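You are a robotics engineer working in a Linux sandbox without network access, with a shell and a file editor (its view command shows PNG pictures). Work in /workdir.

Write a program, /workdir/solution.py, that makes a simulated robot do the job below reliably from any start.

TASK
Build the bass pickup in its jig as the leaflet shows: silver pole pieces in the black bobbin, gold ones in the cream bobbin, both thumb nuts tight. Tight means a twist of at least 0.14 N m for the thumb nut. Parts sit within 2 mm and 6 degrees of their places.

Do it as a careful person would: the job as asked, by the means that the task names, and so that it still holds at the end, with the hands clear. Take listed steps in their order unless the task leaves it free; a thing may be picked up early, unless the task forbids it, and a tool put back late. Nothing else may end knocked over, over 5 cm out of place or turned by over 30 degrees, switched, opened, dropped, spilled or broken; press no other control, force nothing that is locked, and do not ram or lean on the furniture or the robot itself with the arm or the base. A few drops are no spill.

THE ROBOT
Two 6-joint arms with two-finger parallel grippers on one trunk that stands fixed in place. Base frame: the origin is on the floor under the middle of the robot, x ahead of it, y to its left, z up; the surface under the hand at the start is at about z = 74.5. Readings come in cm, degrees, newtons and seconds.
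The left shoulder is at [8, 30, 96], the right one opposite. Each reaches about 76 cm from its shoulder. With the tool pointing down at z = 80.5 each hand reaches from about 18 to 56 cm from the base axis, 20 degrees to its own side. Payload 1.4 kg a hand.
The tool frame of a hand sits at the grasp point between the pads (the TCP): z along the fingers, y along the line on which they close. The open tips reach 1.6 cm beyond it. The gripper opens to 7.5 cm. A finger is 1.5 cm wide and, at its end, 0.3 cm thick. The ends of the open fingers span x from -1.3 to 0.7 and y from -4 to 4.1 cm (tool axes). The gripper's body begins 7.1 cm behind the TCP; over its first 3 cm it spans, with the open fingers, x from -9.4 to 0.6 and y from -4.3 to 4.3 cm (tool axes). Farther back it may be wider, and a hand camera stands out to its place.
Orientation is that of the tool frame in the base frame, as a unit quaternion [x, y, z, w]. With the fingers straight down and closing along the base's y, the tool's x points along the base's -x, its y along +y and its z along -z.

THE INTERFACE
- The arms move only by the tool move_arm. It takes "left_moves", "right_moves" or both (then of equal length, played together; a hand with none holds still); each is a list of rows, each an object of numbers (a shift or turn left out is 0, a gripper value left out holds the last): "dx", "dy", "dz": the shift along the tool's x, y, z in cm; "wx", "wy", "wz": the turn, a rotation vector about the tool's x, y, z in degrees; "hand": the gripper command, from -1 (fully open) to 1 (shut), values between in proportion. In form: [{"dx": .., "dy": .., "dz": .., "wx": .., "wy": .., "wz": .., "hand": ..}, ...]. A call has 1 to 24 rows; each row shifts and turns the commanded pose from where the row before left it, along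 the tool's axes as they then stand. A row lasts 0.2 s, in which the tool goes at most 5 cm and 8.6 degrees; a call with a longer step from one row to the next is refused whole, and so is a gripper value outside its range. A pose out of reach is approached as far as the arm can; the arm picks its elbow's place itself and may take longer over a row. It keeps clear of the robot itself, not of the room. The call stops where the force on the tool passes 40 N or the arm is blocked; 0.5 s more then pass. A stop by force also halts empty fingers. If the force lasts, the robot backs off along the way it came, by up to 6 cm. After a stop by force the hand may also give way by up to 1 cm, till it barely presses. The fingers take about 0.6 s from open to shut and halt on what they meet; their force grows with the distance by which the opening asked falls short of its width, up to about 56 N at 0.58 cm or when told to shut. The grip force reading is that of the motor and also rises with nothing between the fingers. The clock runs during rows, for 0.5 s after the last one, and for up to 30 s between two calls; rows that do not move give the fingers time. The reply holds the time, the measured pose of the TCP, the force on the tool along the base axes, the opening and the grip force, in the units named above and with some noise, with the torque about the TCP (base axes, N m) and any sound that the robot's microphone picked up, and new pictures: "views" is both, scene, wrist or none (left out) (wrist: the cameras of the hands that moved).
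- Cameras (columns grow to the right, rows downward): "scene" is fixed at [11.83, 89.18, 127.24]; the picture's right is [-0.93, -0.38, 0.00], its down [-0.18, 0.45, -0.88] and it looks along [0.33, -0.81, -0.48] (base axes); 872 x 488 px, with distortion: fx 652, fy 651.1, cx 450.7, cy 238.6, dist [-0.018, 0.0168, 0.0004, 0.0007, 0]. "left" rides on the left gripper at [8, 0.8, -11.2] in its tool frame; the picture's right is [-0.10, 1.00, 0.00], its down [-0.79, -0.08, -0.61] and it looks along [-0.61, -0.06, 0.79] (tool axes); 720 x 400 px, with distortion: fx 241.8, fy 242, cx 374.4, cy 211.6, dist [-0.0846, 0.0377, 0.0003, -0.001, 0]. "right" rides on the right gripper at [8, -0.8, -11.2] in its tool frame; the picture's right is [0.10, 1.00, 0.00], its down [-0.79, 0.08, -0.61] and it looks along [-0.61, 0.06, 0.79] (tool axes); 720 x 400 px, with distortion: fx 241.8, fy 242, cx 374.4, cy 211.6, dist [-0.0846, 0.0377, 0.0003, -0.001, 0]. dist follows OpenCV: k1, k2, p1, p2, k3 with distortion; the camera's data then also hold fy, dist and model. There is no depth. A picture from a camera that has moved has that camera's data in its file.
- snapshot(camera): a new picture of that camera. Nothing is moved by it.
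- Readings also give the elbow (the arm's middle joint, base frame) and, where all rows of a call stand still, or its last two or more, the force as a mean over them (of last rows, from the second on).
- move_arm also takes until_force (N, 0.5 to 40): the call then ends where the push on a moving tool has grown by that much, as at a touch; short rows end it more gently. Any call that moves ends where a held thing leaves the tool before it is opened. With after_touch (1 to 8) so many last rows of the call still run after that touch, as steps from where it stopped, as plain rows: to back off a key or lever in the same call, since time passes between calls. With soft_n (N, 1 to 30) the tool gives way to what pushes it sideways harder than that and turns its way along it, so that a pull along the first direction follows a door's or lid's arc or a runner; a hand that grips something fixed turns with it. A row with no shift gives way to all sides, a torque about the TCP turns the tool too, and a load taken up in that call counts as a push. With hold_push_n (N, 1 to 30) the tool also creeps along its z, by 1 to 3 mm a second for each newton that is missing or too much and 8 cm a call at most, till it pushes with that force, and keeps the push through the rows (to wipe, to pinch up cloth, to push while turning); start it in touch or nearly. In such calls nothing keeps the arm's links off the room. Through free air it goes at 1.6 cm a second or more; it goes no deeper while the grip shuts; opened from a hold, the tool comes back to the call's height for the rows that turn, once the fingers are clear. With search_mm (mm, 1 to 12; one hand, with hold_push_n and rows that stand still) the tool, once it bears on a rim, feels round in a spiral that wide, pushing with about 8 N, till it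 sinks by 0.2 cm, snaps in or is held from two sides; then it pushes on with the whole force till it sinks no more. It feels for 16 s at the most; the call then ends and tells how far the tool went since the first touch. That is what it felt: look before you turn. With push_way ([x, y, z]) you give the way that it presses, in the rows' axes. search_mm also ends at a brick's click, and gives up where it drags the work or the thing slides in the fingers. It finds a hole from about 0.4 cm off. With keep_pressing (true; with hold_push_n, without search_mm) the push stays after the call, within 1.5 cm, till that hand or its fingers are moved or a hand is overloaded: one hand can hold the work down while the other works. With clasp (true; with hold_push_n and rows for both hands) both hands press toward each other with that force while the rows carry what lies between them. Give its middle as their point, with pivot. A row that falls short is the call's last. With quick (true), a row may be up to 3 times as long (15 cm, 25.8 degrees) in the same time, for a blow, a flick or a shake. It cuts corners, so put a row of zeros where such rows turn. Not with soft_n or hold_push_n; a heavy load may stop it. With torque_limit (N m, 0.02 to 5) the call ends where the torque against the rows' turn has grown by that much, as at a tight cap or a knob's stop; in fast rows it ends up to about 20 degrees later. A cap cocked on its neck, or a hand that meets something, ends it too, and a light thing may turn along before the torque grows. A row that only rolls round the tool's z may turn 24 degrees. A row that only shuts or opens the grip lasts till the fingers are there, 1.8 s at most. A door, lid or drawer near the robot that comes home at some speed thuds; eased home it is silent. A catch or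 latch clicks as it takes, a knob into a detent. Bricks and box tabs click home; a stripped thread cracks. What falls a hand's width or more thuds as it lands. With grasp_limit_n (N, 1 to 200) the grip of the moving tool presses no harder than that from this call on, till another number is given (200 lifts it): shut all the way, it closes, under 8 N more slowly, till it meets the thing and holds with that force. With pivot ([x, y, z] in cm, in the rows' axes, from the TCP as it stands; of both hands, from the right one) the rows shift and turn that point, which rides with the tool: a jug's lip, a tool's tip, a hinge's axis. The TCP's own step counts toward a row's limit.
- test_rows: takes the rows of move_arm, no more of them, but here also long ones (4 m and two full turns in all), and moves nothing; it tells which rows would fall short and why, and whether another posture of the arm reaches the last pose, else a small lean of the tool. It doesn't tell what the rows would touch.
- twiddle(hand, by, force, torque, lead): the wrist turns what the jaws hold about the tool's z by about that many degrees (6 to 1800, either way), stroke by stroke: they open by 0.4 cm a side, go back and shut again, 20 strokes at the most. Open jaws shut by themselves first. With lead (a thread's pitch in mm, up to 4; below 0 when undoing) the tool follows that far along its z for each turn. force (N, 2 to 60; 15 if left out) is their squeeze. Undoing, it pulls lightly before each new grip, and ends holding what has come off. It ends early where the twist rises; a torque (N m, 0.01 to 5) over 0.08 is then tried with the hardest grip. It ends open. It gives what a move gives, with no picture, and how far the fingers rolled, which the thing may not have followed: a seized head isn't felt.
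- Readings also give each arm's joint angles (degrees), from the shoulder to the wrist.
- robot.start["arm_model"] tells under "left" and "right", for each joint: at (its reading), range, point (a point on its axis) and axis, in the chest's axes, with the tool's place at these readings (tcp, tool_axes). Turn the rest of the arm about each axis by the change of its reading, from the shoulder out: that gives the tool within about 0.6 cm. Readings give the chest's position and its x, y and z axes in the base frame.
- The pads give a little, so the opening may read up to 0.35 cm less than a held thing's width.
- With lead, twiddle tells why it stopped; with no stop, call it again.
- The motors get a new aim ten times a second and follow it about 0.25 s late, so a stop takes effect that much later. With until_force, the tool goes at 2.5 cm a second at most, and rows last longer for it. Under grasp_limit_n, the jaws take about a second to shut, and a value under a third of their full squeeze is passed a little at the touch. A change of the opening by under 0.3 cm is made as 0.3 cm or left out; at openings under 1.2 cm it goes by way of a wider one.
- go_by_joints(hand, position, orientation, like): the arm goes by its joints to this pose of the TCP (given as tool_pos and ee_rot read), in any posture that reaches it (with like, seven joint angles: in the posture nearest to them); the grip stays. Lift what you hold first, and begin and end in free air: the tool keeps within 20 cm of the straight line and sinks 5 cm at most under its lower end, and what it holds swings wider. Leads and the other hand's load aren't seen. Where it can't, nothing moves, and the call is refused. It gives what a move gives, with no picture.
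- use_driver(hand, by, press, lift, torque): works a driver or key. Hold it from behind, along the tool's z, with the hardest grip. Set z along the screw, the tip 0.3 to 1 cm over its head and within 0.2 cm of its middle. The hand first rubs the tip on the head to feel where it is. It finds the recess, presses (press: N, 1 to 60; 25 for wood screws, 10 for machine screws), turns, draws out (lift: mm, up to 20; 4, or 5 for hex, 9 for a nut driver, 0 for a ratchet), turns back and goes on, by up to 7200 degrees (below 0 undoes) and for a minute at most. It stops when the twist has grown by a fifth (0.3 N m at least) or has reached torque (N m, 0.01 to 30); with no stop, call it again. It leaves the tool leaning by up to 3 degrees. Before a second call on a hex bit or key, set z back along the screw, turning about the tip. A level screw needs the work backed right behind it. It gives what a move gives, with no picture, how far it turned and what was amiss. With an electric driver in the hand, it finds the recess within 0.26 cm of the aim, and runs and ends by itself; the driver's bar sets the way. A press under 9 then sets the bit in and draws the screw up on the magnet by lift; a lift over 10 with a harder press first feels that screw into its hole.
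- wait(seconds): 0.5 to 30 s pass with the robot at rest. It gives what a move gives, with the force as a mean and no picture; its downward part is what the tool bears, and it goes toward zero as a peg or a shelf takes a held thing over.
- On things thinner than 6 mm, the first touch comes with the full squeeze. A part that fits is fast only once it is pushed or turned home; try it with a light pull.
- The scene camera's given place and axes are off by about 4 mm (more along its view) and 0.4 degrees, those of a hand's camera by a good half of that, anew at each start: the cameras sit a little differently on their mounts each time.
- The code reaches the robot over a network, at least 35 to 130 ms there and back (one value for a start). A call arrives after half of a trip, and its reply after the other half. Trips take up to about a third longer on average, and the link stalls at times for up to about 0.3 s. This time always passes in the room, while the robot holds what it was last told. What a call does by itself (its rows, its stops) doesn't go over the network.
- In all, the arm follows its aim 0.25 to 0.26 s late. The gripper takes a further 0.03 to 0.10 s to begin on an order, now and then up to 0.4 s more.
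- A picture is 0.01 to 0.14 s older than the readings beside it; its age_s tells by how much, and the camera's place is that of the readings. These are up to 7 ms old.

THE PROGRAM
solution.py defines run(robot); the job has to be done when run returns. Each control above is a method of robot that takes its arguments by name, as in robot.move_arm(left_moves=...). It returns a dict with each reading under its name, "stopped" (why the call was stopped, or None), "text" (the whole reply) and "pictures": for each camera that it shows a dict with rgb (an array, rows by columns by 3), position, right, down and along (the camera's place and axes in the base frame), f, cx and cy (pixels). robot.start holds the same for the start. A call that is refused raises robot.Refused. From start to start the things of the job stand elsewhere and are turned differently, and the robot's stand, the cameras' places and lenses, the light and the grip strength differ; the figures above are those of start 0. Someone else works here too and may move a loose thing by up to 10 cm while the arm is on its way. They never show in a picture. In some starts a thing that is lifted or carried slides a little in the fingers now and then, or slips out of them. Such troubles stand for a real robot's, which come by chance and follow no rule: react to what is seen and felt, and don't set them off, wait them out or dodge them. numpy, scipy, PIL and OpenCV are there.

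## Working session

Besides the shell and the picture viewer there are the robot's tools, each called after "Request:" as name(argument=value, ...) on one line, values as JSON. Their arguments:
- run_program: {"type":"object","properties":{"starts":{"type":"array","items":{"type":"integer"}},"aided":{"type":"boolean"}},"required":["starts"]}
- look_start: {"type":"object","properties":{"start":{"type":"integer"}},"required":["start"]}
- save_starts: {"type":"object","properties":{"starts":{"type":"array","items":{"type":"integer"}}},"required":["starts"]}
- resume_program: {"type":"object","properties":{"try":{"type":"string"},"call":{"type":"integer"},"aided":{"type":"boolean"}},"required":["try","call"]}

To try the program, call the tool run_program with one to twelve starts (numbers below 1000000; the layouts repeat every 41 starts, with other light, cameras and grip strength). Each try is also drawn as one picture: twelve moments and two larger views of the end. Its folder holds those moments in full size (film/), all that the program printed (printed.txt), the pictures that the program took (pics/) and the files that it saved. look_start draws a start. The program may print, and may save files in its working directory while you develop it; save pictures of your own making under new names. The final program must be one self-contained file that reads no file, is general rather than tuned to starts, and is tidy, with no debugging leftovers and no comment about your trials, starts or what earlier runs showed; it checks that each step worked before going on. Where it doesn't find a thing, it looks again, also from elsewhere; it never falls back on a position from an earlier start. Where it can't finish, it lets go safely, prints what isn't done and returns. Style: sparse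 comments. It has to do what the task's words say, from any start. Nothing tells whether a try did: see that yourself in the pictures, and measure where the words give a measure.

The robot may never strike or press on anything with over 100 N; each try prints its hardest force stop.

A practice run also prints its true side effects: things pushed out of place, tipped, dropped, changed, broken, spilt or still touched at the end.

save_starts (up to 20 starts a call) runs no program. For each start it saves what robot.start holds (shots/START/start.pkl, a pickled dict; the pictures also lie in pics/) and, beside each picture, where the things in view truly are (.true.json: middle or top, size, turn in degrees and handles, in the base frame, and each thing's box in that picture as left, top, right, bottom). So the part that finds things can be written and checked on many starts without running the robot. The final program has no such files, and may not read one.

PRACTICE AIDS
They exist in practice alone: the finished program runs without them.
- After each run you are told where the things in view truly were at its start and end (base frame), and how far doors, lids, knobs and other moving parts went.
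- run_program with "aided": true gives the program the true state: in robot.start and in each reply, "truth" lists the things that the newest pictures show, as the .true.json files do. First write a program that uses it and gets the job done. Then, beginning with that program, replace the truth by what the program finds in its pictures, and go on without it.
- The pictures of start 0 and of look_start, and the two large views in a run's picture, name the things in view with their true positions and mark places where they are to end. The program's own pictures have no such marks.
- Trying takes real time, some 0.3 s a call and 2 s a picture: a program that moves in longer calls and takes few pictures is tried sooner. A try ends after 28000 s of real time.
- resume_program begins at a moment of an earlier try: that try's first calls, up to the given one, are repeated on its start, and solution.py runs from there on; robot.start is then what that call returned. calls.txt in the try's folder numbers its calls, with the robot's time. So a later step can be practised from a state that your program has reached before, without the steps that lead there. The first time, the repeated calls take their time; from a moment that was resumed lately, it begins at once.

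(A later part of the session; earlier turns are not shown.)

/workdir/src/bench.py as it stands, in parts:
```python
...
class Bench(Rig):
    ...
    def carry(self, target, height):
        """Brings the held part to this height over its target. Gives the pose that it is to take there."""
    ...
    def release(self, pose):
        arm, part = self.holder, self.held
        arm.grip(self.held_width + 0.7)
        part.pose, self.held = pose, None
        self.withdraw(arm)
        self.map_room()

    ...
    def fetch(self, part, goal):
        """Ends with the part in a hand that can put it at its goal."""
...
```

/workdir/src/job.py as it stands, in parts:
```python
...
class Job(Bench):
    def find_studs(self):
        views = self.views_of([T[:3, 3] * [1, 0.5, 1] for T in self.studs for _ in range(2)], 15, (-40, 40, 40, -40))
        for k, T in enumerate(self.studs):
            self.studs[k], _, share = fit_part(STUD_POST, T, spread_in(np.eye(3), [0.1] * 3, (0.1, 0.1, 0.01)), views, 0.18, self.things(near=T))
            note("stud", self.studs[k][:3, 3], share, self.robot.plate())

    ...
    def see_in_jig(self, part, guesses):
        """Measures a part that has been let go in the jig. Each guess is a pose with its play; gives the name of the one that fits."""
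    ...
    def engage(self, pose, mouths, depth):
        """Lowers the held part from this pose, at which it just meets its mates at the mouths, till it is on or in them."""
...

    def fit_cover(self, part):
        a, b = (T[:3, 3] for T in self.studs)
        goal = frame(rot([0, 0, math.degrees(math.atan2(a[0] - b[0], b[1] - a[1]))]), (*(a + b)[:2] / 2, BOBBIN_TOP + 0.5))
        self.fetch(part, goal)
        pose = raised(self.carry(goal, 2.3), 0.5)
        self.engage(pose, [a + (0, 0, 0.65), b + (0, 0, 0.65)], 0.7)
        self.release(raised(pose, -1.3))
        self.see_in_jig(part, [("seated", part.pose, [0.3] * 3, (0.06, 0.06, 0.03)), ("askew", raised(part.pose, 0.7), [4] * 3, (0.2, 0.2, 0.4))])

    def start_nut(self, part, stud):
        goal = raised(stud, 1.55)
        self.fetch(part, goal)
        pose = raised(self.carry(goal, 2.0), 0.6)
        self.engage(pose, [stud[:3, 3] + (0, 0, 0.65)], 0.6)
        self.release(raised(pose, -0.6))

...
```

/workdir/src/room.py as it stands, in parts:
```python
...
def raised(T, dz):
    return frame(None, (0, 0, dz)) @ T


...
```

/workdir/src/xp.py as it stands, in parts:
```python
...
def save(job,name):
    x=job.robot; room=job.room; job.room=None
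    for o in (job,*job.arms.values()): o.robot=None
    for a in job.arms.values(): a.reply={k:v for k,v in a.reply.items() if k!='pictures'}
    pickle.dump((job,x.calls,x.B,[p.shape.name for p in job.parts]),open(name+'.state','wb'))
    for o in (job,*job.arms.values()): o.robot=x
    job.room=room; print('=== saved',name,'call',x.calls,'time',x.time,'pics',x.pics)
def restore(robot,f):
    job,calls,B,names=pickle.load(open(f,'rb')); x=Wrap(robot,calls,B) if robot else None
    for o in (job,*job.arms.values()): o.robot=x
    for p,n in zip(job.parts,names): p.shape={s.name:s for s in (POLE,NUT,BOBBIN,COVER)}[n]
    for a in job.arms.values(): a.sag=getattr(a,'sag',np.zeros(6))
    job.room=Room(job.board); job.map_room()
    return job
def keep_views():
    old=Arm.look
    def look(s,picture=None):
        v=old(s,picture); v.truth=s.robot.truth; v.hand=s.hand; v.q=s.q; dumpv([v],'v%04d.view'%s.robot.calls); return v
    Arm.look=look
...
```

```bash
cd /workdir; cat src/kin.py src/cam.py src/edges.py src/board.py
```

```text
import math

import cv2
import numpy as np
from scipy.spatial.transform import Rotation

note = print  # dev
SIDE = {"left": 1.0, "right": -1.0}
UPPER, FORE, FORE_BEND = 26.4, math.hypot(24.5, 6.0), math.degrees(math.atan2(6.0, 24.5))
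DOWN = np.diag([-1.0, 1.0, -1.0])
JOINT_LOW, JOINT_HIGH = np.array([-100, -80, 0, -86, -80, -115]), np.array([100, 114, 168, 86, 80, 115])
LONGEST = 50.9


def rot(v):
    return cv2.Rodrigues(np.radians(np.asarray(v, float)))[0]


def rotvec(R):
    return np.degrees(Rotation.from_matrix(R).as_rotvec())


def frame(R=None, p=(0, 0, 0)):
    T = np.eye(4)
    if R is not None:
        T[:3, :3] = R
    T[:3, 3] = p
    return T


def inv(T):
    return frame(T[:3, :3].T, -T[:3, :3].T @ T[:3, 3])


def tool(yaw=0.0, lean=0.0, side=0.0):
    """Tool axes: fingers down, leaned forward about y, sideways about x, then turned about the vertical."""
    return rot([0, 0, yaw]) @ rot([side, 0, 0]) @ rot([0, -lean, 0]) @ DOWN


def joints(hand, T):
    """Joint angles (yaw, shoulder, elbow, pitch, wag, roll) and the stretch of the arm."""
    R, p = T[..., :3, :3], T[..., :3, 3]
    z = R[..., 2]
    w = p - 4.4 * R[..., 0] - 16.63 * z - [6.0, 30.0 * SIDE[hand], 96.0]
    a = np.arctan2(w[..., 1], w[..., 0])
    out = np.stack([np.cos(a), np.sin(a), 0 * a], -1)
    lat = np.stack([-np.sin(a), np.cos(a), 0 * a], -1)
    pitch = np.arctan2((z * out).sum(-1), -z[..., 2])
    wag = np.arcsin(np.clip((z * lat).sum(-1), -1, 1))
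    r = np.hypot(w[..., 0], w[..., 1]) - 2.0 - 7.4 * np.sin(pitch)
    h = w[..., 2] + 7.4 * np.cos(pitch)
    d = np.hypot(r, h)
    dc = np.clip(d, 2.0, LONGEST + 0.2)
    bend = np.degrees(np.arccos((dc ** 2 - UPPER ** 2 - FORE ** 2) / (2 * UPPER * FORE)))
    shoulder = np.degrees(np.arctan2(r, h) - np.arccos((dc ** 2 + UPPER ** 2 - FORE ** 2) / (2 * UPPER * dc)))
    elbow = bend + FORE_BEND
    wrist = 180.0 - shoulder - elbow - np.degrees(pitch)
    fwd = out * np.cos(pitch)[..., None] + np.sin(pitch)[..., None] * [0, 0, 1.0]
    roll = np.arctan2(-(R[..., 1] * fwd).sum(-1), -(R[..., 0] * fwd).sum(-1))
    return np.stack([np.degrees(a), shoulder, elbow, wrist, np.degrees(wag), np.degrees(roll)], -1), d


def forward(hand, q, links=False):
    """The tool's pose at joint angles q."""
    a, shoulder, elbow, wrist, wag, roll = q
    T = frame(rot([0, 0, a]), (6.0, 30.0 * SIDE[hand], 96.0))
    chain = [T]
    for p, w in (((2, 0, 0), (0, shoulder, 0)), ((0, 0, 26.4), (0, elbow - 90, 0)), ((24.5, 0, 6), (0, wrist - 90, 0)),
                 ((0, 0, -7.4), (wag, 0, 0)), ((0, 0, 0), (0, 0, roll))):
        T = T @ frame(rot(w), p)
        chain.append(T)
    T = T @ frame(DOWN, (-4.4, 0, -16.63))
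    return (T, chain) if links else T
import cv2
from kin import *


class View:
    """A picture with its lens; T is the camera's pose in the frame that the caller works in."""

    def __init__(self, pic):
        self.rgb = pic["rgb"]
        self.img = cv2.GaussianBlur(self.rgb.astype(np.float32), (0, 0), 0.6)
        self.h, self.w = self.rgb.shape[:2]
        self.f = np.array([pic["f"], pic.get("fy", pic["f"])])
        self.c = np.array([pic["cx"], pic["cy"]])
        self.dist = np.array(pic.get("dist", np.zeros(5)), float)
        R = np.array([pic["right"], pic["down"], pic["along"]], float).T
        self.given = frame(Rotation.from_matrix(R).as_matrix(), pic["position"])
        self.T = self.given.copy()

    def pixels(self, Q):
        z = np.maximum(Q[..., 2], 0.3)
        x, y = np.clip(Q[..., 0] / z, -2.2, 2.2), np.clip(Q[..., 1] / z, -2.2, 2.2)
        k1, k2, p1, p2, k3 = self.dist
        r2 = x * x + y * y
        g = 1 + r2 * (k1 + r2 * (k2 + r2 * k3))
        u = x * g + 2 * p1 * x * y + p2 * (r2 + 2 * x * x)
        v = y * g + p1 * (r2 + 2 * y * y) + 2 * p2 * x * y
        return np.where((Q[..., 2] > 0.3)[..., None], np.stack([u, v], -1) * self.f + self.c, -1e4)

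    def project(self, P, T=None):
        T = self.T if T is None else T
        return self.pixels((np.asarray(P, float) - T[:3, 3]) @ T[:3, :3])

    def rays(self, uv):
        K = np.array([[self.f[0], 0, self.c[0]], [0, self.f[1], self.c[1]], [0, 0, 1]])
        stop = (cv2.TERM_CRITERIA_COUNT, 30, 0)
        n = cv2.undistortPointsIter(np.asarray(uv, float).reshape(-1, 1, 2), K, self.dist, None, None, stop)[:, 0]
        d = np.c_[n, np.ones(len(n))] @ self.T[:3, :3].T
        return d / np.linalg.norm(d, axis=1, keepdims=True)

    def on_plane(self, uv, z):
        d = self.rays(uv)
        return self.T[:3, 3] + d * ((z - self.T[2, 3]) / d[:, 2])[:, None]

    def sample(self, img, uv):
        uv = np.asarray(uv, np.float32)
        m = uv.reshape(-1, uv.shape[-2], 2) if uv.ndim > 2 else uv[None]
        out = cv2.remap(img, m[..., 0], m[..., 1], cv2.INTER_LINEAR, borderMode=cv2.BORDER_REPLICATE)
        return out.reshape(uv.shape[:-1] + img.shape[2:])
from cam import *


def unit(v):
    v = np.asarray(v, float)
    return v / np.maximum(np.linalg.norm(v, axis=-1, keepdims=True), 1e-9)


def move(T, P):
    return np.asarray(P, float) @ T[:3, :3].T + T[:3, 3]


def placed(T, P):
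    """The points P at each of the poses T."""
    return P @ np.swapaxes(T[..., :3, :3], -1, -2) + T[..., None, :3, 3]


def segment(a, b, out, step=0.4, margin=0.15):
    """Edge samples as rows of (point, tangent, outward direction)."""
    a, b = np.asarray(a, float), np.asarray(b, float)
    length = np.linalg.norm(b - a)
    n = max(2, int(length / step))
    m = min(margin / length, 0.3)
    P = a + np.linspace(m, 1 - m, n)[:, None] * (b - a)
    return np.stack([P, np.tile((b - a) / length, (n, 1)), np.tile(out, (n, 1))], 1)


def rectangle(x0, x1, y0, y1, z, sign=1.0, step=0.4):
    return np.concatenate([segment((x0, y0, z), (x0, y1, z), (-sign, 0, 0), step), segment((x1, y0, z), (x1, y1, z), (sign, 0, 0), step),
                           segment((x0, y0, z), (x1, y0, z), (0, -sign, 0), step), segment((x0, y1, z), (x1, y1, z), (0, sign, 0), step)])


def circle(centre, r, n=20, sign=1.0):
    a = np.linspace(0, 2 * np.pi, n, endpoint=False)
    d = np.stack([np.cos(a), np.sin(a), 0 * a], 1)
    return np.stack([centre + r * d, d[:, [1, 0, 2]] * [-1, 1, 0], sign * d], 1)


def box_outline(eye, lo, hi, r=0.0, step=0.4):
    """The silhouette of a box whose edges are rounded by r."""
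    ends = np.array([np.add(lo, r), np.subtract(hi, r)])
    out = []
    for k in range(3):
        i, j = (k + 1) % 3, (k + 2) % 3
        for si in (0, 1):
            for sj in (0, 1):
                if ((eye[i] - ends[si, i]) * (2 * si - 1) > 0) == ((eye[j] - ends[sj, j]) * (2 * sj - 1) > 0):
                    continue
                a, b, o = ends[0].copy(), ends[1].copy(), np.zeros(3)
                a[i] = b[i] = ends[si, i]
                a[j] = b[j] = ends[sj, j]
                o[i], o[j] = 2 * si - 1, 2 * sj - 1
                n = unit(np.cross(b - a, a - eye))
                n *= np.sign(n @ o)
                out.append(segment(a + r * n, b + r * n, n, step))
    return np.concatenate(out)


def hits_box(eye, P, lo, hi, upto=1.0):
    d = P - eye
    d = np.where(np.abs(d) < 1e-9, 1e-9, d)
    a, b = (np.asarray(lo) - eye) / d, (np.asarray(hi) - eye) / d
    near, far = np.minimum(a, b).max(-1), np.maximum(a, b).min(-1)
    return (near < far) & (far > 0) & (near < upto)


def greenness(c):
    return (c[..., 1] - c[..., 0]) / (c[..., 1] + c[..., 0] + 12.0)


def is_felt(c):
    return (greenness(c) > 0.07) & (c[..., 1] > 0.88 * c[..., 2])


def is_wood(c):
    return (greenness(c) < 0.02) & (c[..., 0] > 1.2 * c[..., 2]) & (c[..., 0] > 45)


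def felt_border(inner, outer):
    return is_felt(outer) & is_wood(inner)


def in_picture(view, E):
    uv = view.project(E[:, 0])
    t = view.project(E[:, 0] + 0.05 * E[:, 1]) - uv
    n = unit(t[:, ::-1] * [1, -1])
    n *= np.sign(((view.project(E[:, 0] + 0.05 * E[:, 2]) - uv) * n).sum(1))[:, None]
    ok = (uv > 4).all(1) & (uv < [view.w - 5, view.h - 5]).all(1) & (np.linalg.norm(t, axis=1) > 0.03)
    return uv, n, ok


def seek(view, uv, n, reach, gate=None, least=8.0):
    """Offsets along n to the strongest nearby edges, and their contrast."""
    s = np.arange(-reach - 2.5, reach + 2.51, 0.5)
    at = uv[:, None] + s[None, :, None] * n[:, None]
    side = 0.8 * n[:, None, ::-1] * [1, -1]
    prof = (view.sample(view.img, at) + view.sample(view.img, at + side) + view.sample(view.img, at - side)) / 3
    g = np.linalg.norm(prof[:, 6:-2] - prof[:, 2:-6], axis=2)
    mid = g[:, 1:-1]
    score = mid * (mid >= g[:, :-2]) * (mid > g[:, 2:]) * (mid > least)
    if gate is not None:
        score = score * gate(prof[:, :-10], prof[:, 10:])
    k = np.argmax(np.sqrt(score) / (1 + (s[5:-5] / (0.7 * reach)) ** 2), 1)
    i = np.arange(len(k))
    a, b, c = g[i, k], g[i, k + 1], g[i, k + 2]
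    return s[5:-5][k] + 0.25 * np.clip((a - c) / np.minimum(a - 2 * b + c, -1e-6), -1, 1), score[i, k]


def hole_border(inner, outer):
    return is_wood(outer) & (inner[..., 0] < 0.7 * outer[..., 0])
from edges import *

# The work frame lies on the felt in the middle of the board, with x toward the leaflet.
FELT_HEIGHT, TABLE, PLATE = 75.4, -0.9, 2.3
BOARD = ((-13.5, -31.0, TABLE), (13.5, 31.0, 0.0))
RACKS = [((-7.5, 11.5, 0.0), (-4.5, 28.5, 0.8)), ((-7.5, -29.1, 0.0), (-4.5, -11.5, 0.8))]
JIG, JIG_RIM = ((-4.41, -8.52, 0.0), (4.41, 8.52, 2.05)), ((-4.02, -8.03, 1.6), (4.02, 8.03, PLATE))
FLAT_EDGES = np.concatenate([rectangle(-13.09, 13.09, -30.58, 30.58, 0.0, -1, 0.6), rectangle(-13.02, -11.19, -7.5, 7.5, 0.0)])
RACK_HOLES = np.concatenate([circle((-6.0, s * (14 + 4.2 * k), 0.8), 0.516, 10) for s in (1, -1) for k in range(4)])


def board_edges(view, reach):
    """Points of the board's model, and the places and normals of their edges in the picture."""
    eye = view.T[:3, 3]
    E = np.concatenate([FLAT_EDGES, box_outline(eye, *RACKS[0]), box_outline(eye, *RACKS[1]), box_outline(eye, *JIG, 0.28, 0.25),
                        box_outline(eye, *JIG_RIM, 0.0, 0.25)])
    beyond = E[:, 0] + 0.15 * E[:, 2]
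    E = E[~np.any([hits_box(eye, beyond, lo, hi, 5) for lo, hi in RACKS + [JIG, JIG_RIM]], 0)]
    found = []
    for edges, gate in [(E, felt_border)] + [(RACK_HOLES, hole_border)] * (reach < 5):
        uv, n, ok = in_picture(view, edges)
        if ok.any():
            off, contrast = seek(view, uv[ok], n[ok], reach, gate)
            found.append(np.c_[edges[ok, 0], uv[ok] + off[:, None] * n[ok], n[ok]][contrast > 0])
    found = np.concatenate(found) if found else np.zeros((0, 7))
    return found[:, :3], found[:, 3:5], found[:, 5:]


def shifted(T, x):
    return frame(rot(x[:3]) @ T[:3, :3], T[:3, 3] + x[3:6])


def fit_camera(view, spread, reach, measure=board_edges):
    """Moves the view onto the measured edges. Gives the change (turn, shift, zoom), its covariance and the edges that agree."""
    start, zoom, prior = view.T, view.f, np.linalg.inv(spread)
    x, H, agree = np.zeros(7), prior, 0

    def place(x):
        view.T, view.f = shifted(start, x), zoom * (1 + x[6] / 100)

    reaches = [r for r in (45, 32, 22, 15, 10, 7, 4.5) if r < 1.4 * reach] + [3, 2]
    for r in reaches:
        P, q, n = measure(view, r)
        if len(P) < 8:
            continue

        def misses(x):
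            place(x)
            return ((view.project(P) - q) * n).sum(1)

        for scale in (0.5, 0.3, 0.2, 0.2):
            e = misses(x)
            J = np.stack([misses(x + d) - e for d in 0.01 * np.eye(7)], 1) / 0.01
            w = 1 / (1 + (e / (scale * r)) ** 2) / max(1.0, r / 2)
            H = J.T @ (J * w[:, None]) + prior
            x = x - np.linalg.solve(H, J.T @ (w * e) + prior @ x)
        agree = int((np.abs(misses(x)) < 0.6).sum())
    return x, np.linalg.inv(H), agree


def find_board(view):
    """The work frame in the base frame, from the green felt in a picture; None if it is not there."""
    gx, gy = np.meshgrid(np.arange(-5.0, 115.0, 0.5), np.arange(-95.0, 95.0, 0.5))
    uv = view.project(np.stack([gx, gy, 0 * gx + FELT_HEIGHT], -1), view.given)
    c = view.sample(view.img, uv)
    seen = (uv > 0).all(-1) & (uv < [view.w, view.h]).all(-1)
    felt, wood = np.float32(is_felt(c) & seen), np.float32(is_wood(c) & seen)
    kx, ky = np.meshgrid(np.arange(-37.0, 37.1, 0.5), np.arange(-37.0, 37.1, 0.5))
    best = (0.0,)

    def share(mask, region):
        return cv2.filter2D(mask, -1, np.float32(region / region.sum()), borderType=cv2.BORDER_CONSTANT)

    for yaw in range(-90, 90, 3):
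        a = math.radians(yaw)
        d = np.maximum(np.abs(kx * math.cos(a) + ky * math.sin(a)) - 13.1, np.abs(ky * math.cos(a) - kx * math.sin(a)) - 30.6)
        score = share(felt, d < 0) * share(wood, (d > 0) & (d < 3)) ** 2 * (np.hypot(gx, gy) < 85)
        k = np.argmax(score)
        best = max(best, (score.flat[k], yaw, gx.flat[k], gy.flat[k]))
    if best[0] < 0.08:
        return None
    fits, zoom = [], view.f
    for yaw in (best[1], best[1] + 180):
        view.T, view.f = inv(frame(rot([0, 0, yaw]), (*best[2:], FELT_HEIGHT))) @ view.given, zoom
        agree = fit_camera(view, np.diag([1, 1, 3, 3, 3, 1, 0.3]) ** 2, 30)[2]
        fits.append((agree, view.T, view.f))
    agree, view.T, view.f = max(fits, key=lambda fit: fit[0])
    B = view.given @ inv(view.T)
    return frame(rot([0, 0, rotvec(B[:3, :3])[2]]), (*B[:2, 3], FELT_HEIGHT)) if agree > 120 else None
```

```bash
cd /workdir; cat src/detect.py; ./lg 042 refit | head -60
```

```text
from room import *


def ray_image(view):
    u, v = np.meshgrid(np.arange(-4.5, view.w + 8, 8), np.arange(-4.5, view.h + 8, 8))
    d = np.float32(view.rays(np.stack([u, v], -1))).reshape(*u.shape, 3)
    return cv2.resize(d, None, fx=8, fy=8, interpolation=cv2.INTER_LINEAR)[8:8 + view.h, 8:8 + view.w]


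def grown(mask, pixels):
    return cv2.dilate(np.uint8(mask), cv2.getStructuringElement(cv2.MORPH_ELLIPSE, (2 * pixels + 1,) * 2)) > 0


def local_median(view, mask, size):
    """The median colour of the masked pixels round each pixel; the others are set to a checker that leaves it unchanged."""
    small, mask = view.img[1::3, 1::3], mask[1::3, 1::3]
    checker = 255 * (np.indices(mask.shape).sum(0) % 2)
    out = cv2.medianBlur(np.uint8(np.where(mask[..., None], small, checker[..., None])), size)
    out[cv2.blur(np.float32(mask), (size, size)) < 0.06] = np.median(small[mask], 0) if mask.any() else 0
    return cv2.resize(np.float32(out), (view.w, view.h))


def foreground(view, board):
    """How surely each pixel shows a loose thing, and whether that can be told there."""
    d, eye = ray_image(view), np.float32(view.T[:3, 3])
    table, felt, rack = (eye + d * ((z - eye[2]) / np.minimum(d[..., 2:], -0.05)) for z in (TABLE, 0.0, RACKS[0][1][2]))
    x, y = felt[..., 0], np.abs(felt[..., 1])
    on_board, on_rack = hits_box(eye, table, *BOARD, 2), hits_box(eye, table, *RACKS[0], 2) | hits_box(eye, table, *RACKS[1], 2)
    on_felt = (np.abs(x) < 13.09) & (y < 30.58) & ~on_rack
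    label = (x > -13.05) & (x < -11.15) & (y < 7.55)
    holes = (np.hypot(rack[..., 0] + 6, (np.abs(rack[..., 1]) - 11.9) % 4.2 - 2.1) < 0.55) & on_rack
    hand = np.zeros(d.shape[:2], bool)
    for tool_pose, width in view.hands:
        hidden = behind_hand(tool_pose, width, eye, table[1::3, 1::3].reshape(-1, 3)).reshape(table[1::3, 1::3].shape[:2])
        hand |= grown(cv2.resize(np.uint8(hidden), (view.w, view.h), interpolation=cv2.INTER_NEAREST), 3)
    hidden = hand | (d[..., 2] > -0.2) | (np.abs(table[..., :2]) > (42, 50)).any(-1) | (table[..., 0] > 21) & (np.abs(table[..., 1]) < 33)
    for lo, hi in [BEAM] + POSTS:
        hidden |= grown(hits_box(np.float32(move(board, eye)), np.float32(move(board, table)), lo, hi, 1.05), 4)
    wood = is_wood(view.img)
    hue = (view.img[..., 2] + 10) / (view.img[..., 0] + 10)
    hue /= np.median(hue[wood & ~hidden & ~on_felt]) if (wood & ~hidden & ~on_felt).any() else 0.5
    brass = (hue < 0.62) & ~hidden
    unknown = grown(label | holes | hits_box(eye, table, *JIG, 2) | hits_box(eye, table, *JIG_RIM, 2), 2) | hidden
    unknown |= grown((table[..., 0] > 16.5) & (np.abs(table[..., 1]) < 33) & (hue > 1.2), 2)
    here, odd = np.log(view.img + 10), np.full(d.shape[:2], 99.0, np.float32)
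    for mask, plain, slack in ((~on_board, wood, 1.0), (on_felt, is_felt(view.img), 1.0), (on_rack, wood, 1.3),
                               (on_board & ~on_felt & ~on_rack, wood, 2.0)):
        change = here - np.log(local_median(view, mask & plain & ~unknown, 31) + 10)
        light = change.mean(-1)
        measure = np.sqrt((np.maximum(light, 0) / 0.3) ** 2 + (np.minimum(light, 0) / 0.65) ** 2
                          + ((change[..., 0] - change[..., 1]) / 0.16) ** 2 + ((change[..., 2] - change[..., 1]) / 0.2) ** 2) / slack
        odd = np.where(grown(mask, 1), np.minimum(odd, measure), odd)
    loose = np.maximum(odd ** 4 / (1 + odd ** 4), brass & unknown)
    return cv2.morphologyEx(loose, cv2.MORPH_OPEN, np.ones((3, 3))), ~unknown | brass


def silhouette(shape, T, view):
    mask = np.zeros((view.h, view.w), np.uint8)
    for solid in shape.solids:
        uv = view.project(move(T, solid.points))
        if (uv > -2000).all():
            cv2.fillConvexPoly(mask, cv2.convexHull(np.int32(np.round(uv * 8))), 1, shift=3)
    return mask > 0


def resting(shape, rest, x):
    """Poses at x, y, heading and tilt (two angles), each let down until it touches; a tilt that nothing props is taken back."""
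    shares = np.array([1.0, 0.8, 0.5, 0.0] if x[:, 3:].any() else [0.0])
    tilts = (shares[:, None, None] * np.c_[x[:, 3:], 0 * x[:, 0]]).reshape(-1, 3)
    x = np.tile(x, (len(shares), 1))
    T = np.tile(np.eye(4), (len(x), 1, 1))
    T[:, :3, :3] = (Rotation.from_rotvec(x[:, 2:3] * [0, 0, 1], True) * Rotation.from_rotvec(tilts, True)).as_matrix() @ rest
    T[:, :2, 3] = x[:, :2]
    points = np.r_[shape.points, shape.skin[:, :3]]
    P = placed(np.float32(T), np.float32(points[(points @ rest.T)[:, 2] < 0.1][::2]))
    inner = P[..., :2] + 0.15 * unit(x[:, None, :2] - P[..., :2]) * (np.abs(tilts).max(1) < 10)[:, None, None]
    T[:, 2, 3] = (support(inner[..., 0], inner[..., 1]) - P[..., 2]).max(1)
    T = T.reshape(len(shares), -1, 4, 4)
    return T[np.argmax(np.diff(T[..., 2, 3], axis=0, append=99) > 0, 0), np.arange(T.shape[1])]


class Evidence:
    """What the views show of loose things that are not yet accounted for."""

    def __init__(self, views, board):
        self.views, self.maps = views, []
        for view in views:
            loose, known = foreground(view, board)
            near = np.minimum((25 * ray_image(view)[..., 2] / view.T[2, 3]) ** 2, 1)
            near[[0, -1]], near[:, [0, -1]] = 0, 0
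            self.maps.append(np.float32(np.dstack([loose * known * near, known * near])))

    def explain(self, shape, T):
        for view, loose in zip(self.views, self.maps):
            loose[grown(silhouette(shape, T, view), 2)] = 0

    def at(self, k, P):
        view = self.views[k]
        return view.sample(self.maps[k], view.pixels(np.float32(P - view.T[:3, 3]) @ np.float32(view.T[:3, :3])))

    def peaks(self, height, radius, count):
        """Places where a thing of this size may lie."""
        cell = max(0.2, radius / 4)
        x, y = np.meshgrid(np.arange(-36, 21, cell), np.arange(-48, 48, cell))
        P = np.dstack([x, y, support(x, y) + height])
        sums = sum(self.at(k, P) for k in range(len(self.views)))
        layer = sums[..., 0] / (sums[..., 1] + 0.3) * (P[..., 2] < height + 1)
        size = radius / cell
        blob = np.dot(np.dstack([cv2.GaussianBlur(layer, (0, 0), k * size, borderType=cv2.BORDER_CONSTANT) for k in (0.6, 2)]), np.float32([1, -0.8]))
        top = (blob == cv2.dilate(blob, np.ones((int(3 * size) | 1,) * 2))) & (blob > 0.04) & (x < 17.5) & (np.hypot(x - 1, y - 52) > 13)
        return P[top][np.argsort(-blob[top])[:count], :2]

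    def best_views(self, centre, count):
        around = centre + lattice([-1, 0, 1], [-1, 0, 1], [0])
        worth = np.array([(self.at(k, around)[:, 1].mean() + 0.02) * unit(view.T[:3, 3] - centre)[2] * in_sight(view, around).mean()
                          for k, view in enumerate(self.views)])
        return [k for k in np.argsort(-worth)[:count] if worth[k] > 0]

    def cover(self, shape, T, chosen, grow=0.0):
        """For poses T, the loose and the judged area inside the silhouettes."""
        scale = 1 + 2 * grow / shape.size
        P, N, sums = placed(T, shape.skin[:, :3] * scale), (shape.skin[:, 3:] * scale.prod() / scale) @ np.swapaxes(T[:, :3, :3], 1, 2), 0
        for k in chosen:
            eye = self.views[k].T[:3, 3]
            facing = (N * unit(eye - P)).sum(-1)
            if P[..., 2].min() < 0:
                facing *= ~hits_box(eye, P, *BOARD, 0.995)
            sums = sums + self.at(k, P) * np.maximum(facing, 0)[..., None]
        if shape is POLE and not grow and T[0, 2, 2] > 0.9:
            # The side of a silver pole mirrors what it stands on, so it counts only if it shows.
            side = shape.skin[:, 5] == 0
            sums[:, side] *= ((sums[:, side] @ [1, -0.6]).sum(1) > 0)[:, None, None]
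        return sums.sum(1)

    def search(self, shape, rest, tilt, seed, known, rng):
        """The best pose near seed, first by silhouettes and then by edges, and how good it is."""
        chosen = self.best_views(np.r_[seed, 0.5], 7)
        if not chosen:
            return 0.0, None
        spread = np.array([0.3 * shape.radius, 0.3 * shape.radius, 25, tilt, tilt])
        x = np.r_[seed, 0, 0, 0] + rng.normal(size=(400, 5)) * spread * [1, 1, 15, 1, 1]
        for _ in range(9):
            T = resting(shape, rest, x)
            sums = self.cover(shape, T, chosen)
            loose, judged = sums.T
            score = loose - 0.45 * judged
            best = np.argsort(-score)[:8]
            spread = spread * 0.7
            x = np.r_[x[best], x[np.repeat(best, 10)] + rng.normal(size=(80, 5)) * spread]
        if score[best[0]] < 0.1:
            return 0.0, None
        views, x = [self.views[k] for k in chosen[:6]], x[0]
        fits = [T[best[0]]]
        if shape is not POLE:
            spread, x = np.array([0.1 * shape.radius, 0.1 * shape.radius, 6, 0.7 * tilt, 0.7 * tilt]), x[None]
            for count in (800, 300, 150, 80):
                x = np.r_[x, x[rng.integers(len(x), size=count)] + rng.normal(size=(count, 5)) * spread]
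                T = resting(shape, rest, x)
                x, spread = x[np.argsort(-edge_scores(shape, T, views, known))[:6]], spread / 2
            fits.append(resting(shape, rest, x)[0])
        spread = np.diag([0.5 + tilt / 8, 0.5 + tilt / 8, 6, 0.25, 0.25, 0.05]) ** 2
        T, _, share = max((fit_part(shape, T, spread, views, 0.3, known) for T in fits), key=lambda fit: fit[2])
        inside, snug, wide = (self.cover(shape, T[None], chosen, grow)[0] for grow in (0.0, 0.1, 0.6))
        full, around = inside[0] / (inside[1] + 0.1), (wide - snug)[0] / (abs(wide - snug)[1] + 1)
        return share + 0.3 * (full - np.clip(around, 0, 1)), T

    def colour(self, shape, T):
        """Tells the two kinds of pole and bobbin apart by their median colour against the table's."""
        samples = []
        for k in self.best_views(T[:3, 3], 5):
            view = self.views[k]
            P, N = move(T, 0.85 * shape.skin[:, :3] + 0.15 * shape.skin[:, :3] * np.abs(unit(shape.skin[:, 3:]))), unit(shape.skin[:, 3:]) @ T[:3, :3].T
            on = ((N * unit(view.T[:3, 3] - P)).sum(1) > 0.15) & in_sight(view, P) & (np.abs(shape.skin[:, 5]) > 0 if shape is BOBBIN else N[:, 2] > 0.5)
            if on.any():
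                samples.append((view.sample(view.img, view.project(P[on])) + 5) / (np.median(view.img[is_wood(view.img)], 0) + 5))
        c = np.median(np.concatenate(samples), 0) if samples else np.ones(3)
        return c[2] / c[0] if shape is POLE else c[1]

    def find(self, shape, count, known):
        """The likeliest places of so many parts of this shape."""
        rng = np.random.default_rng(0)
        candidates = [self.search(shape, rest, tilt, seed, known, rng) for rest, height, radius, tilt in RESTS[shape.name]
                      for seed in self.peaks(height, radius, 2 * count + 3)]
        found = []
        for quality, T in sorted((c for c in candidates if c[0] > 0.3), key=lambda c: -c[0]):
            clash = any(overlap(shape, T, *other) for other in known + [(shape, at) for at in found])
            DEBUG.append((shape, quality, T, clash, len(found) < count))  # dev
            if quality > 0.45 and len(found) < count and not clash:
                found.append(T)
                self.explain(shape, T)
        return found


DEBUG = []  # dev
UPRIGHT, LYING = np.eye(3), rot([0, 90, 0])
# How each part may rest: its turn, the height and size of its trace, and how far it may tilt.
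RESTS = {"cover": [(UPRIGHT, 1.2, 3.0, 6)], "bobbin": [(UPRIGHT, 0.9, 2.2, 18), (LYING, 1.2, 2.0, 5)],
         "nut": [(LYING, 1.1, 0.9, 15), (UPRIGHT, 2.3, 0.9, 0)], "pole": [(UPRIGHT, 2.15, 0.45, 0), (LYING, 0.5, 0.55, 10)]}


def overlap(shape, T, other, at):
    P = move(inv(at) @ T, 0.8 * shape.skin[:, :3])
    return np.min([s.distance(P) for s in other.solids]) < -0.1


def in_sight(view, P):
    uv = view.project(P)
    seen = (uv > 2).all(1) & (uv < [view.w - 3, view.h - 3]).all(1)
    for tool_pose, width in view.hands:
        seen &= ~behind_hand(tool_pose, width, view.T[:3, 3], P)
    return seen
  refit pole share 0.46 [ 0.    0.01 -0.   -0.02  0.06 -0.  ] [257] TRUE[ 0.02 -0.03 -0.  ] t0 y19 #212
  refit pole share 0.51 [-0.05 -0.03  0.    0.03 -0.02 -0.  ] [211] TRUE[-0.01 -0.01 -0.  ] t0 y19 #214
  refit pole share 0.53 [-0.04 -0.01 -0.   -0.01  0.   -0.  ] [214] TRUE[-0.   -0.01 -0.  ] t0 y19 #216
  refit pole share 0.63 [-0.01 -0.    0.   -0.01 -0.    0.  ] [214] TRUE[ 0.03 -0.02 -0.  ] t0 y18 #218
  refit pole share 0.63 [-0.01  0.01 -0.    0.06 -0.02 -0.  ] [105] TRUE[-0.05  0.01  0.02] t0 y2 #239
  refit pole share 0.53 [-0.01  0.01 -0.   -0.02  0.02  0.  ] [84] TRUE[-0.04 -0.01  0.02] t0 y2 #241
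  refit pole share 0.45 [ 0.04  0.03  0.01 -0.05  0.02 -0.  ] [94] TRUE[ 0.01 -0.03  0.02] t0 y2 #243
  refit pole share 0.63 [-0.02  0.02 -0.   -0.01 -0.03  0.  ] [96] TRUE[-0.04 -0.05  0.02] t0 y2 #245
  refit pole share 0.50 [ 0.03 -0.   -0.   -0.08  0.03  0.  ] [240] TRUE[ 0.06 -0.06  0.02] t0 y69 #272
  refit pole share 0.42 [ 0.   -0.06  0.   -0.01 -0.    0.  ] [160] TRUE[ 0.07 -0.06  0.02] t0 y69 #274
  refit pole share 0.43 [ 0.01 -0.08  0.    0.01 -0.   -0.  ] [160] TRUE[ 0.06 -0.06  0.02] t0 y69 #276
  refit pole share 0.60 [ 0.01 -0.02  0.   -0.02  0.    0.  ] [155] TRUE[ 0.07 -0.06  0.02] t1 y69 #278
  refit pole share 0.51 [ 0.01 -0.03  0.01  0.    0.03  0.  ] [204] TRUE[ 0.01 -0.05  0.01] t0 y79 #301
  refit pole share 0.45 [-0.01  0.02 -0.   -0.    0.    0.  ] [142] TRUE[ 0.01 -0.05  0.01] t0 y79 #303
  refit pole share 0.54 [ 0.    0.01 -0.   -0.02 -0.02  0.  ] [142] TRUE[ 0.04 -0.04  0.01] t0 y81 #305
  refit pole share 0.49 [-0.02 -0.03 -0.   -0.03  0.11  0.  ] [364] TRUE[ 0.07 -0.14  0.01] t0 y-19 #332
  refit pole share 0.57 [-0.01  0.02 -0.   -0.01  0.08  0.  ] [231] TRUE[ 0.08 -0.22  0.  ] t0 y-19 #334
  refit pole share 0.63 [-0.03  0.02 -0.   -0.05  0.05  0.  ] [242] TRUE[ 0.13 -0.27 -0.  ] t0 y-19 #336
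  refit pole share 0.54 [ 0.02 -0.01  0.   -0.01  0.03  0.  ] [310] TRUE[ 0.1  -0.3  -0.01] t1 y-16 #338
  refit pole share 0.51 [-0.02 -0.01  0.    0.07 -0.08 -0.  ] [59] TRUE[0.02 0.1  0.  ] t0 y-84 #385
  refit pole share 0.27 [-0.02  0.05 -0.    0.01 -0.   -0.  ] [58] TRUE[0.01 0.11 0.01] t0 y-84 #387
  refit pole share 0.47 [-0.01  0.    0.    0.05 -0.14 -0.  ] [65] TRUE[0.03 0.16 0.  ] t0 y-84 #394
  refit pole share 0.34 [-0.04  0.05 -0.    0.03  0.05 -0.  ] [59] TRUE[-0.01  0.11  0.  ] t0 y-84 #396
  refit pole share 0.43 [-0.    0.    0.   -0.03  0.01  0.  ] [63] TRUE[0.07 0.11 0.  ] t0 y-84 #398
  refit pole share 0.60 [ 0.    0.02 -0.    0.03  0.01 -0.  ] [219] TRUE[-0.03 -0.    0.  ] t0 y-90 #417
  refit pole share 0.45 [ 0.02  0.02  0.   -0.01 -0.   -0.  ] [190] TRUE[-0.01 -0.    0.  ] t0 y-90 #419
  refit pole share 0.49 [-0.01 -0.   -0.   -0.02 -0.    0.  ] [199] TRUE[0.02 0.   0.  ] t1 y-90 #421
  refit pole share 0.61 [-0.02 -0.01  0.   -0.    0.02 -0.  ] [382] TRUE[ 0.   -0.02  0.02] t0 y68 #438
  refit pole share 0.28 [ 0.    0.02 -0.   -0.03 -0.   -0.  ] [305] TRUE[ 0.04 -0.02  0.02] t0 y68 #440
  refit pole share 0.42 [-0.04  0.   -0.    0.01 -0.03 -0.  ] [468] TRUE[-0.02 -0.02 -0.  ] t0 y68 #447
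  refit pole share 0.42 [ 0.02 -0.02  0.   -0.01 -0.03 -0.  ] [329] TRUE[-0.01  0.01 -0.  ] t0 y68 #449
  refit pole share 0.44 [ 0.02 -0.01  0.   -0.01 -0.    0.  ] [333] TRUE[-0.    0.01 -0.  ] t0 y68 #451
  refit pole share 0.40 [ 0.01  0.02  0.   -0.01  0.01 -0.  ] [344] TRUE[ 0.05 -0.07 -0.  ] t0 y68 #453
```

```bash
cd /workdir; python3 - <<'E'
import re
s=open('src/job.py').read()
a=s.index("    def fit_cover"); b=s.index("    def start_nut")
s=s[:a]+'''    def fit_cover(self, part):
        seat = raised(self.plate, 1.0)
        goal = raised(seat, 0.8)
        self.fetch(part, goal)
        pose = raised(self.carry(goal, 2.3), 0.5)
        self.engage(pose, [T[:3, 3] + (0, 0, 0.65) for T in self.studs], 0.55)
        self.release(seat)
        self.see_in_jig(part, [("seated", seat, [0.3] * 3, (0.06, 0.06, 0.03)), ("askew", raised(seat, 0.7), [4] * 3, (0.2, 0.2, 0.4))])

'''+s[b:]
open('src/job.py','w').write(s)
E
cat > solution.py <<'E'
import sys
sys.path.insert(0,'/workdir/src')
from xp import *
def run(robot):
    j=restore(robot,'/workdir/runs/042_start0/pole7.state'); keep_views()
    cover=j.parts[0]
    try:
        j.find_studs()
        j.fit_cover(cover); save(j,'cover')
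    except Exception: traceback.print_exc(file=sys.stdout)
    sys.stdout=j.robot.out
E
```

```text
(no output)
```

Request:
resume_program(try="042_start0", call=470, aided=true)

```text
start 0: the program ran to its end; ended at 673 s after 41 calls; force stops 0; side effects: none; picture: runs/043_start0/film.png
truly, at the start (base frame, cm): wound bobbin middle [38.6, 30.0, 76.0], turned 79.0 degrees; pole piece middle [47.1, 21.5, 76.5], turned -180.0 degrees; pole piece middle [35.7, -21.8, 75.6], turned 71.0 degrees; pole piece middle [48.8, 47.9, 75.6], turned 6.0 degrees; pole piece middle [37.8, 20.1, 76.5], turned 158.0 degrees; wound bobbin middle [57.3, 14.7, 76.0], turned 99.0 degrees; pole piece middle [28.6, -11.8, 75.6], turned -88.0 degrees; pole piece middle [30.2, 2.8, 75.6], turned -21.0 degrees; pole piece middle [42.8, 3.8, 76.5], turned 109.0 degrees; pole piece middle [29.2, 14.9, 75.6], turned -11.0 degrees; bass pickup cover middle [60.7, -8.7, 76.4], turned -115.0 degrees; thumb nut middle [48.6, -15.4, 76.4], turned -23.0 degrees; thumb nut middle [46.4, -0.1, 76.5], turned 63.0 degrees; pickup baseplate middle [49.5, 10.0, 78.2], turned -90.0 degrees; pickup kit board middle [49.5, 10.0, 76.1], turned -90.0 degrees; yellow band t-shirt middle [51.2, 60.8, 78.0], its own corners (two of the hem, then the upper outer ends) [[55.4, 63.4, 74.6], [51.5, 59.7, 74.6], [39.9, 63.5, 74.6], [48.2, 64.4, 74.6]], the middle of its top edge [48.1, 62.9, 80.3], 16% lying open
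truly, at the end (base frame, cm): wound bobbin middle [48.3, 9.9, 78.3], turned 90.0 degrees; pole piece middle [48.2, 10.9, 78.8], turned 159.0 degrees; pole piece middle [48.3, 7.1, 78.8], turned 7.0 degrees; pole piece middle [48.2, 9.0, 78.8], turned 168.0 degrees; pole piece middle [48.3, 12.8, 78.8], turned -146.0 degrees; pole piece middle [50.6, 9.0, 78.8], turned -37.0 degrees; pole piece middle [50.6, 10.9, 78.8], turned 164.0 degrees; pole piece middle [50.6, 7.1, 78.8], turned 99.0 degrees; pole piece middle [50.7, 12.8, 78.8], turned 149.0 degrees; bass pickup cover middle [49.5, 9.9, 78.7], turned -90.0 degrees; thumb nut middle [48.6, -15.4, 76.4], turned -23.0 degrees; thumb nut middle [46.6, -0.1, 76.4], turned 27.0 degrees; pickup baseplate middle [49.5, 9.9, 78.2], turned -90.0 degrees; pickup kit board middle [49.5, 10.0, 76.1], turned -90.0 degrees; pickup leaflet middle [78.0, 10.0, 87.8], turned -90.0 degrees
truly, parts that move: piano eighth octave c key slides from 0 (shut) to 10 (open) mm: -0 at the start, -0 to -0 on the way, -0 at the end; piano seventh octave b key slides from 0 (shut) to 10 (open) mm: -0 at the start, -0 to -0 on the way, -0 at the end
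```

```bash
cd /workdir; cat runs/043*/log.txt | cut -c1-260
```

```text
stud [-0.03 -6.14  2.95] 0.5289488262961387 [(array([ 0. , -0.1,  2.8]), -90.0)]
stud [-0.04  6.06  2.95] 0.48223414869068143 [(array([ 0. , -0.1,  2.8]), -90.0)]
route cover [ 11.18 -18.71   1.01] right cost 1.7 direct 1.7 to [-0.04 -0.04  4.1 ] [0. 0. 1.] G [  0. -40.   0.] [-1.79  0.    2.29]
  refit cover share 0.62 [ 0.07  0.1   0.12 -0.    0.04  0.01] [46] TRUE[ 0.02 -0.03 -0.02] t0 y-25 #483
  off [-0.05  0.22  0.67 -0.13  0.28 -2.26] [ 27.58  55.84  62.89  30.97 -28.2  -47.  ]
  refit cover share 0.64 [ 0.02  0.03  0.06 -0.   -0.01 -0.01] [49] TRUE[ 0.02 -0.02 -0.01] t0 y-25 #485
  off [-0.15  0.06  0.09 -0.03 -0.05  0.15] [ 27.88  57.8   64.75  27.05 -27.8  -46.61]
  refit cover share 0.63 [-0.02 -0.02 -0.08  0.   -0.01 -0.01] [52] TRUE[ 0.02 -0.01 -0.01] t0 y-25 #487
  off [-0.18  0.14 -0.01 -0.   -0.03  0.01] [ 27.86  58.31  65.62  25.51 -27.81 -46.6 ]
  closed 4.48 4.7
  refit cover share 0.64 [ 0.   -0.    0.04  0.02 -0.01 -0.  ] [50] TRUE[ 0.  0. -0.] t0 y-25 #489
  in hand [ 0.02 -0.    2.89] [-0.64  0.   -0.77]
carry cost [0.84]
  held cover share 0.64 [ 0.07  0.05  0.08 -0.    0.    0.  ] 260 TRUE[0.07 0.03 0.03] t1 y0 #492
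  held cover share 0.66 [-0.    0.02 -0.06 -0.    0.   -0.  ] 276 TRUE[-0.01 -0.01  0.05] t0 y0 #494
    aim 0.29 [-0.09  0.    0.   -0.73  0.    0.  ] [-0.07 -0.05  0.01 -0.27  0.    0.  ]
    aim 0.19 [-0.06  0.    0.   -0.46  0.    0.  ] [ 0.   -0.04 -0.05 -0.37  0.    0.  ]
    aim 0.07 [-0.06  0.    0.   -0.    0.    0.  ] [-0.01 -0.01  0.08  0.19 -0.   -0.  ]
    aim 0.13 [-0.06  0.    0.   -0.31  0.    0.  ] [-0.07 -0.02 -0.    0.01  0.01 -0.1 ]
    aim 0.12 [-0.03  0.    0.   -0.31  0.    0.  ] [-0.03 -0.    0.18 -0.51 -0.01 -0.  ]
  peck left 0.04 d1 0.52 felt 0.52 seen 0.55 shares 0.61 0.18 T [-0.33  0.45 -0.08 -0.1  -0.1  -0.52] rim [-0.24  0.22 -0.12 -0.14 -0.08  0.  ] true TRUE[-0.06 -0.16 -0.5 ] t0 y0 #502 [ 49.05  55.8   63.37  29.18 -26.11 -43.3 ]
  in jig seated [-0.02 -0.03  3.29] [ 0.04 -0.08  0.17] seated 0.56 askew 0.56 TRUE[ 0.02 -0.07  0.01] t0 y0 #511
=== saved cover call 511 time 672.6 pics 13
```

```bash
cd /workdir; cat > solution.py <<'E'
import sys
sys.path.insert(0,'/workdir/src')
from xp import *
def run(robot):
    j=restore(robot,'/workdir/runs/043_start0/cover.state'); keep_views()
    nuts=[p for p in j.parts if p.shape is NUT]
    for k,p in enumerate(nuts):
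      for t in range(3):
        try:
            j.start_nut(p,j.studs[k]); save(j,'nut%d'%k); break
        except Exception: traceback.print_exc(file=sys.stdout)
        if j.held: sys.stdout=j.robot.out; return
    sys.stdout=j.robot.out
E
```

```text
(no output)
```

Request:
resume_program(try="043_start0", call=511, aided=true)

```text
start 0: the program ran to its end; ended at 912 s after 257 calls; force stops 0; side effects: bp nut is still touched; picture: runs/044_start0/film.png
truly, at the start (base frame, cm): wound bobbin middle [38.6, 30.0, 76.0], turned 79.0 degrees; pole piece middle [47.1, 21.5, 76.5], turned -180.0 degrees; pole piece middle [35.7, -21.8, 75.6], turned 71.0 degrees; pole piece middle [48.8, 47.9, 75.6], turned 6.0 degrees; pole piece middle [37.8, 20.1, 76.5], turned 158.0 degrees; wound bobbin middle [57.3, 14.7, 76.0], turned 99.0 degrees; pole piece middle [28.6, -11.8, 75.6], turned -88.0 degrees; pole piece middle [30.2, 2.8, 75.6], turned -21.0 degrees; pole piece middle [42.8, 3.8, 76.5], turned 109.0 degrees; pole piece middle [29.2, 14.9, 75.6], turned -11.0 degrees; bass pickup cover middle [60.7, -8.7, 76.4], turned -115.0 degrees; thumb nut middle [48.6, -15.4, 76.4], turned -23.0 degrees; thumb nut middle [46.4, -0.1, 76.5], turned 63.0 degrees; pickup baseplate middle [49.5, 10.0, 78.2], turned -90.0 degrees; pickup kit board middle [49.5, 10.0, 76.1], turned -90.0 degrees; yellow band t-shirt middle [51.2, 60.8, 78.0], its own corners (two of the hem, then the upper outer ends) [[55.4, 63.4, 74.6], [51.5, 59.7, 74.6], [39.9, 63.5, 74.6], [48.2, 64.4, 74.6]], the middle of its top edge [48.1, 62.9, 80.3], 16% lying open
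truly, at the end (base frame, cm): wound bobbin middle [48.3, 10.0, 78.3], turned 90.0 degrees; pole piece middle [48.3, 11.0, 78.8], turned 158.0 degrees; pole piece middle [48.3, 7.2, 78.8], turned 7.0 degrees; pole piece middle [48.3, 9.1, 78.8], turned 167.0 degrees; pole piece middle [48.3, 12.8, 78.8], turned -146.0 degrees; wound bobbin middle [50.7, 10.0, 78.3], turned 90.0 degrees; pole piece middle [50.7, 9.0, 78.8], turned -37.0 degrees; pole piece middle [50.7, 10.9, 78.8], turned 163.0 degrees; pole piece middle [50.6, 7.1, 78.8], turned 98.0 degrees; pole piece middle [50.7, 12.8, 78.8], turned 146.0 degrees; bass pickup cover middle [49.5, 10.0, 78.7], turned -90.0 degrees; thumb nut middle [49.5, 3.9, 79.9], turned 154.0 degrees; thumb nut middle [46.6, -0.1, 76.4], turned 27.0 degrees; pickup baseplate middle [49.5, 10.0, 78.2], turned -90.0 degrees; pickup kit board middle [49.5, 10.0, 76.1], turned -90.0 degrees; pickup leaflet middle [78.0, 10.0, 87.8], turned -90.0 degrees
truly, parts that move: piano eighth octave c key slides from 0 (shut) to 10 (open) mm: -0 at the start, -0 to -0 on the way, -0 at the end; piano seventh octave b key slides from 0 (shut) to 10 (open) mm: -0 at the start, -0 to -0 on the way, -0 at the end
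```

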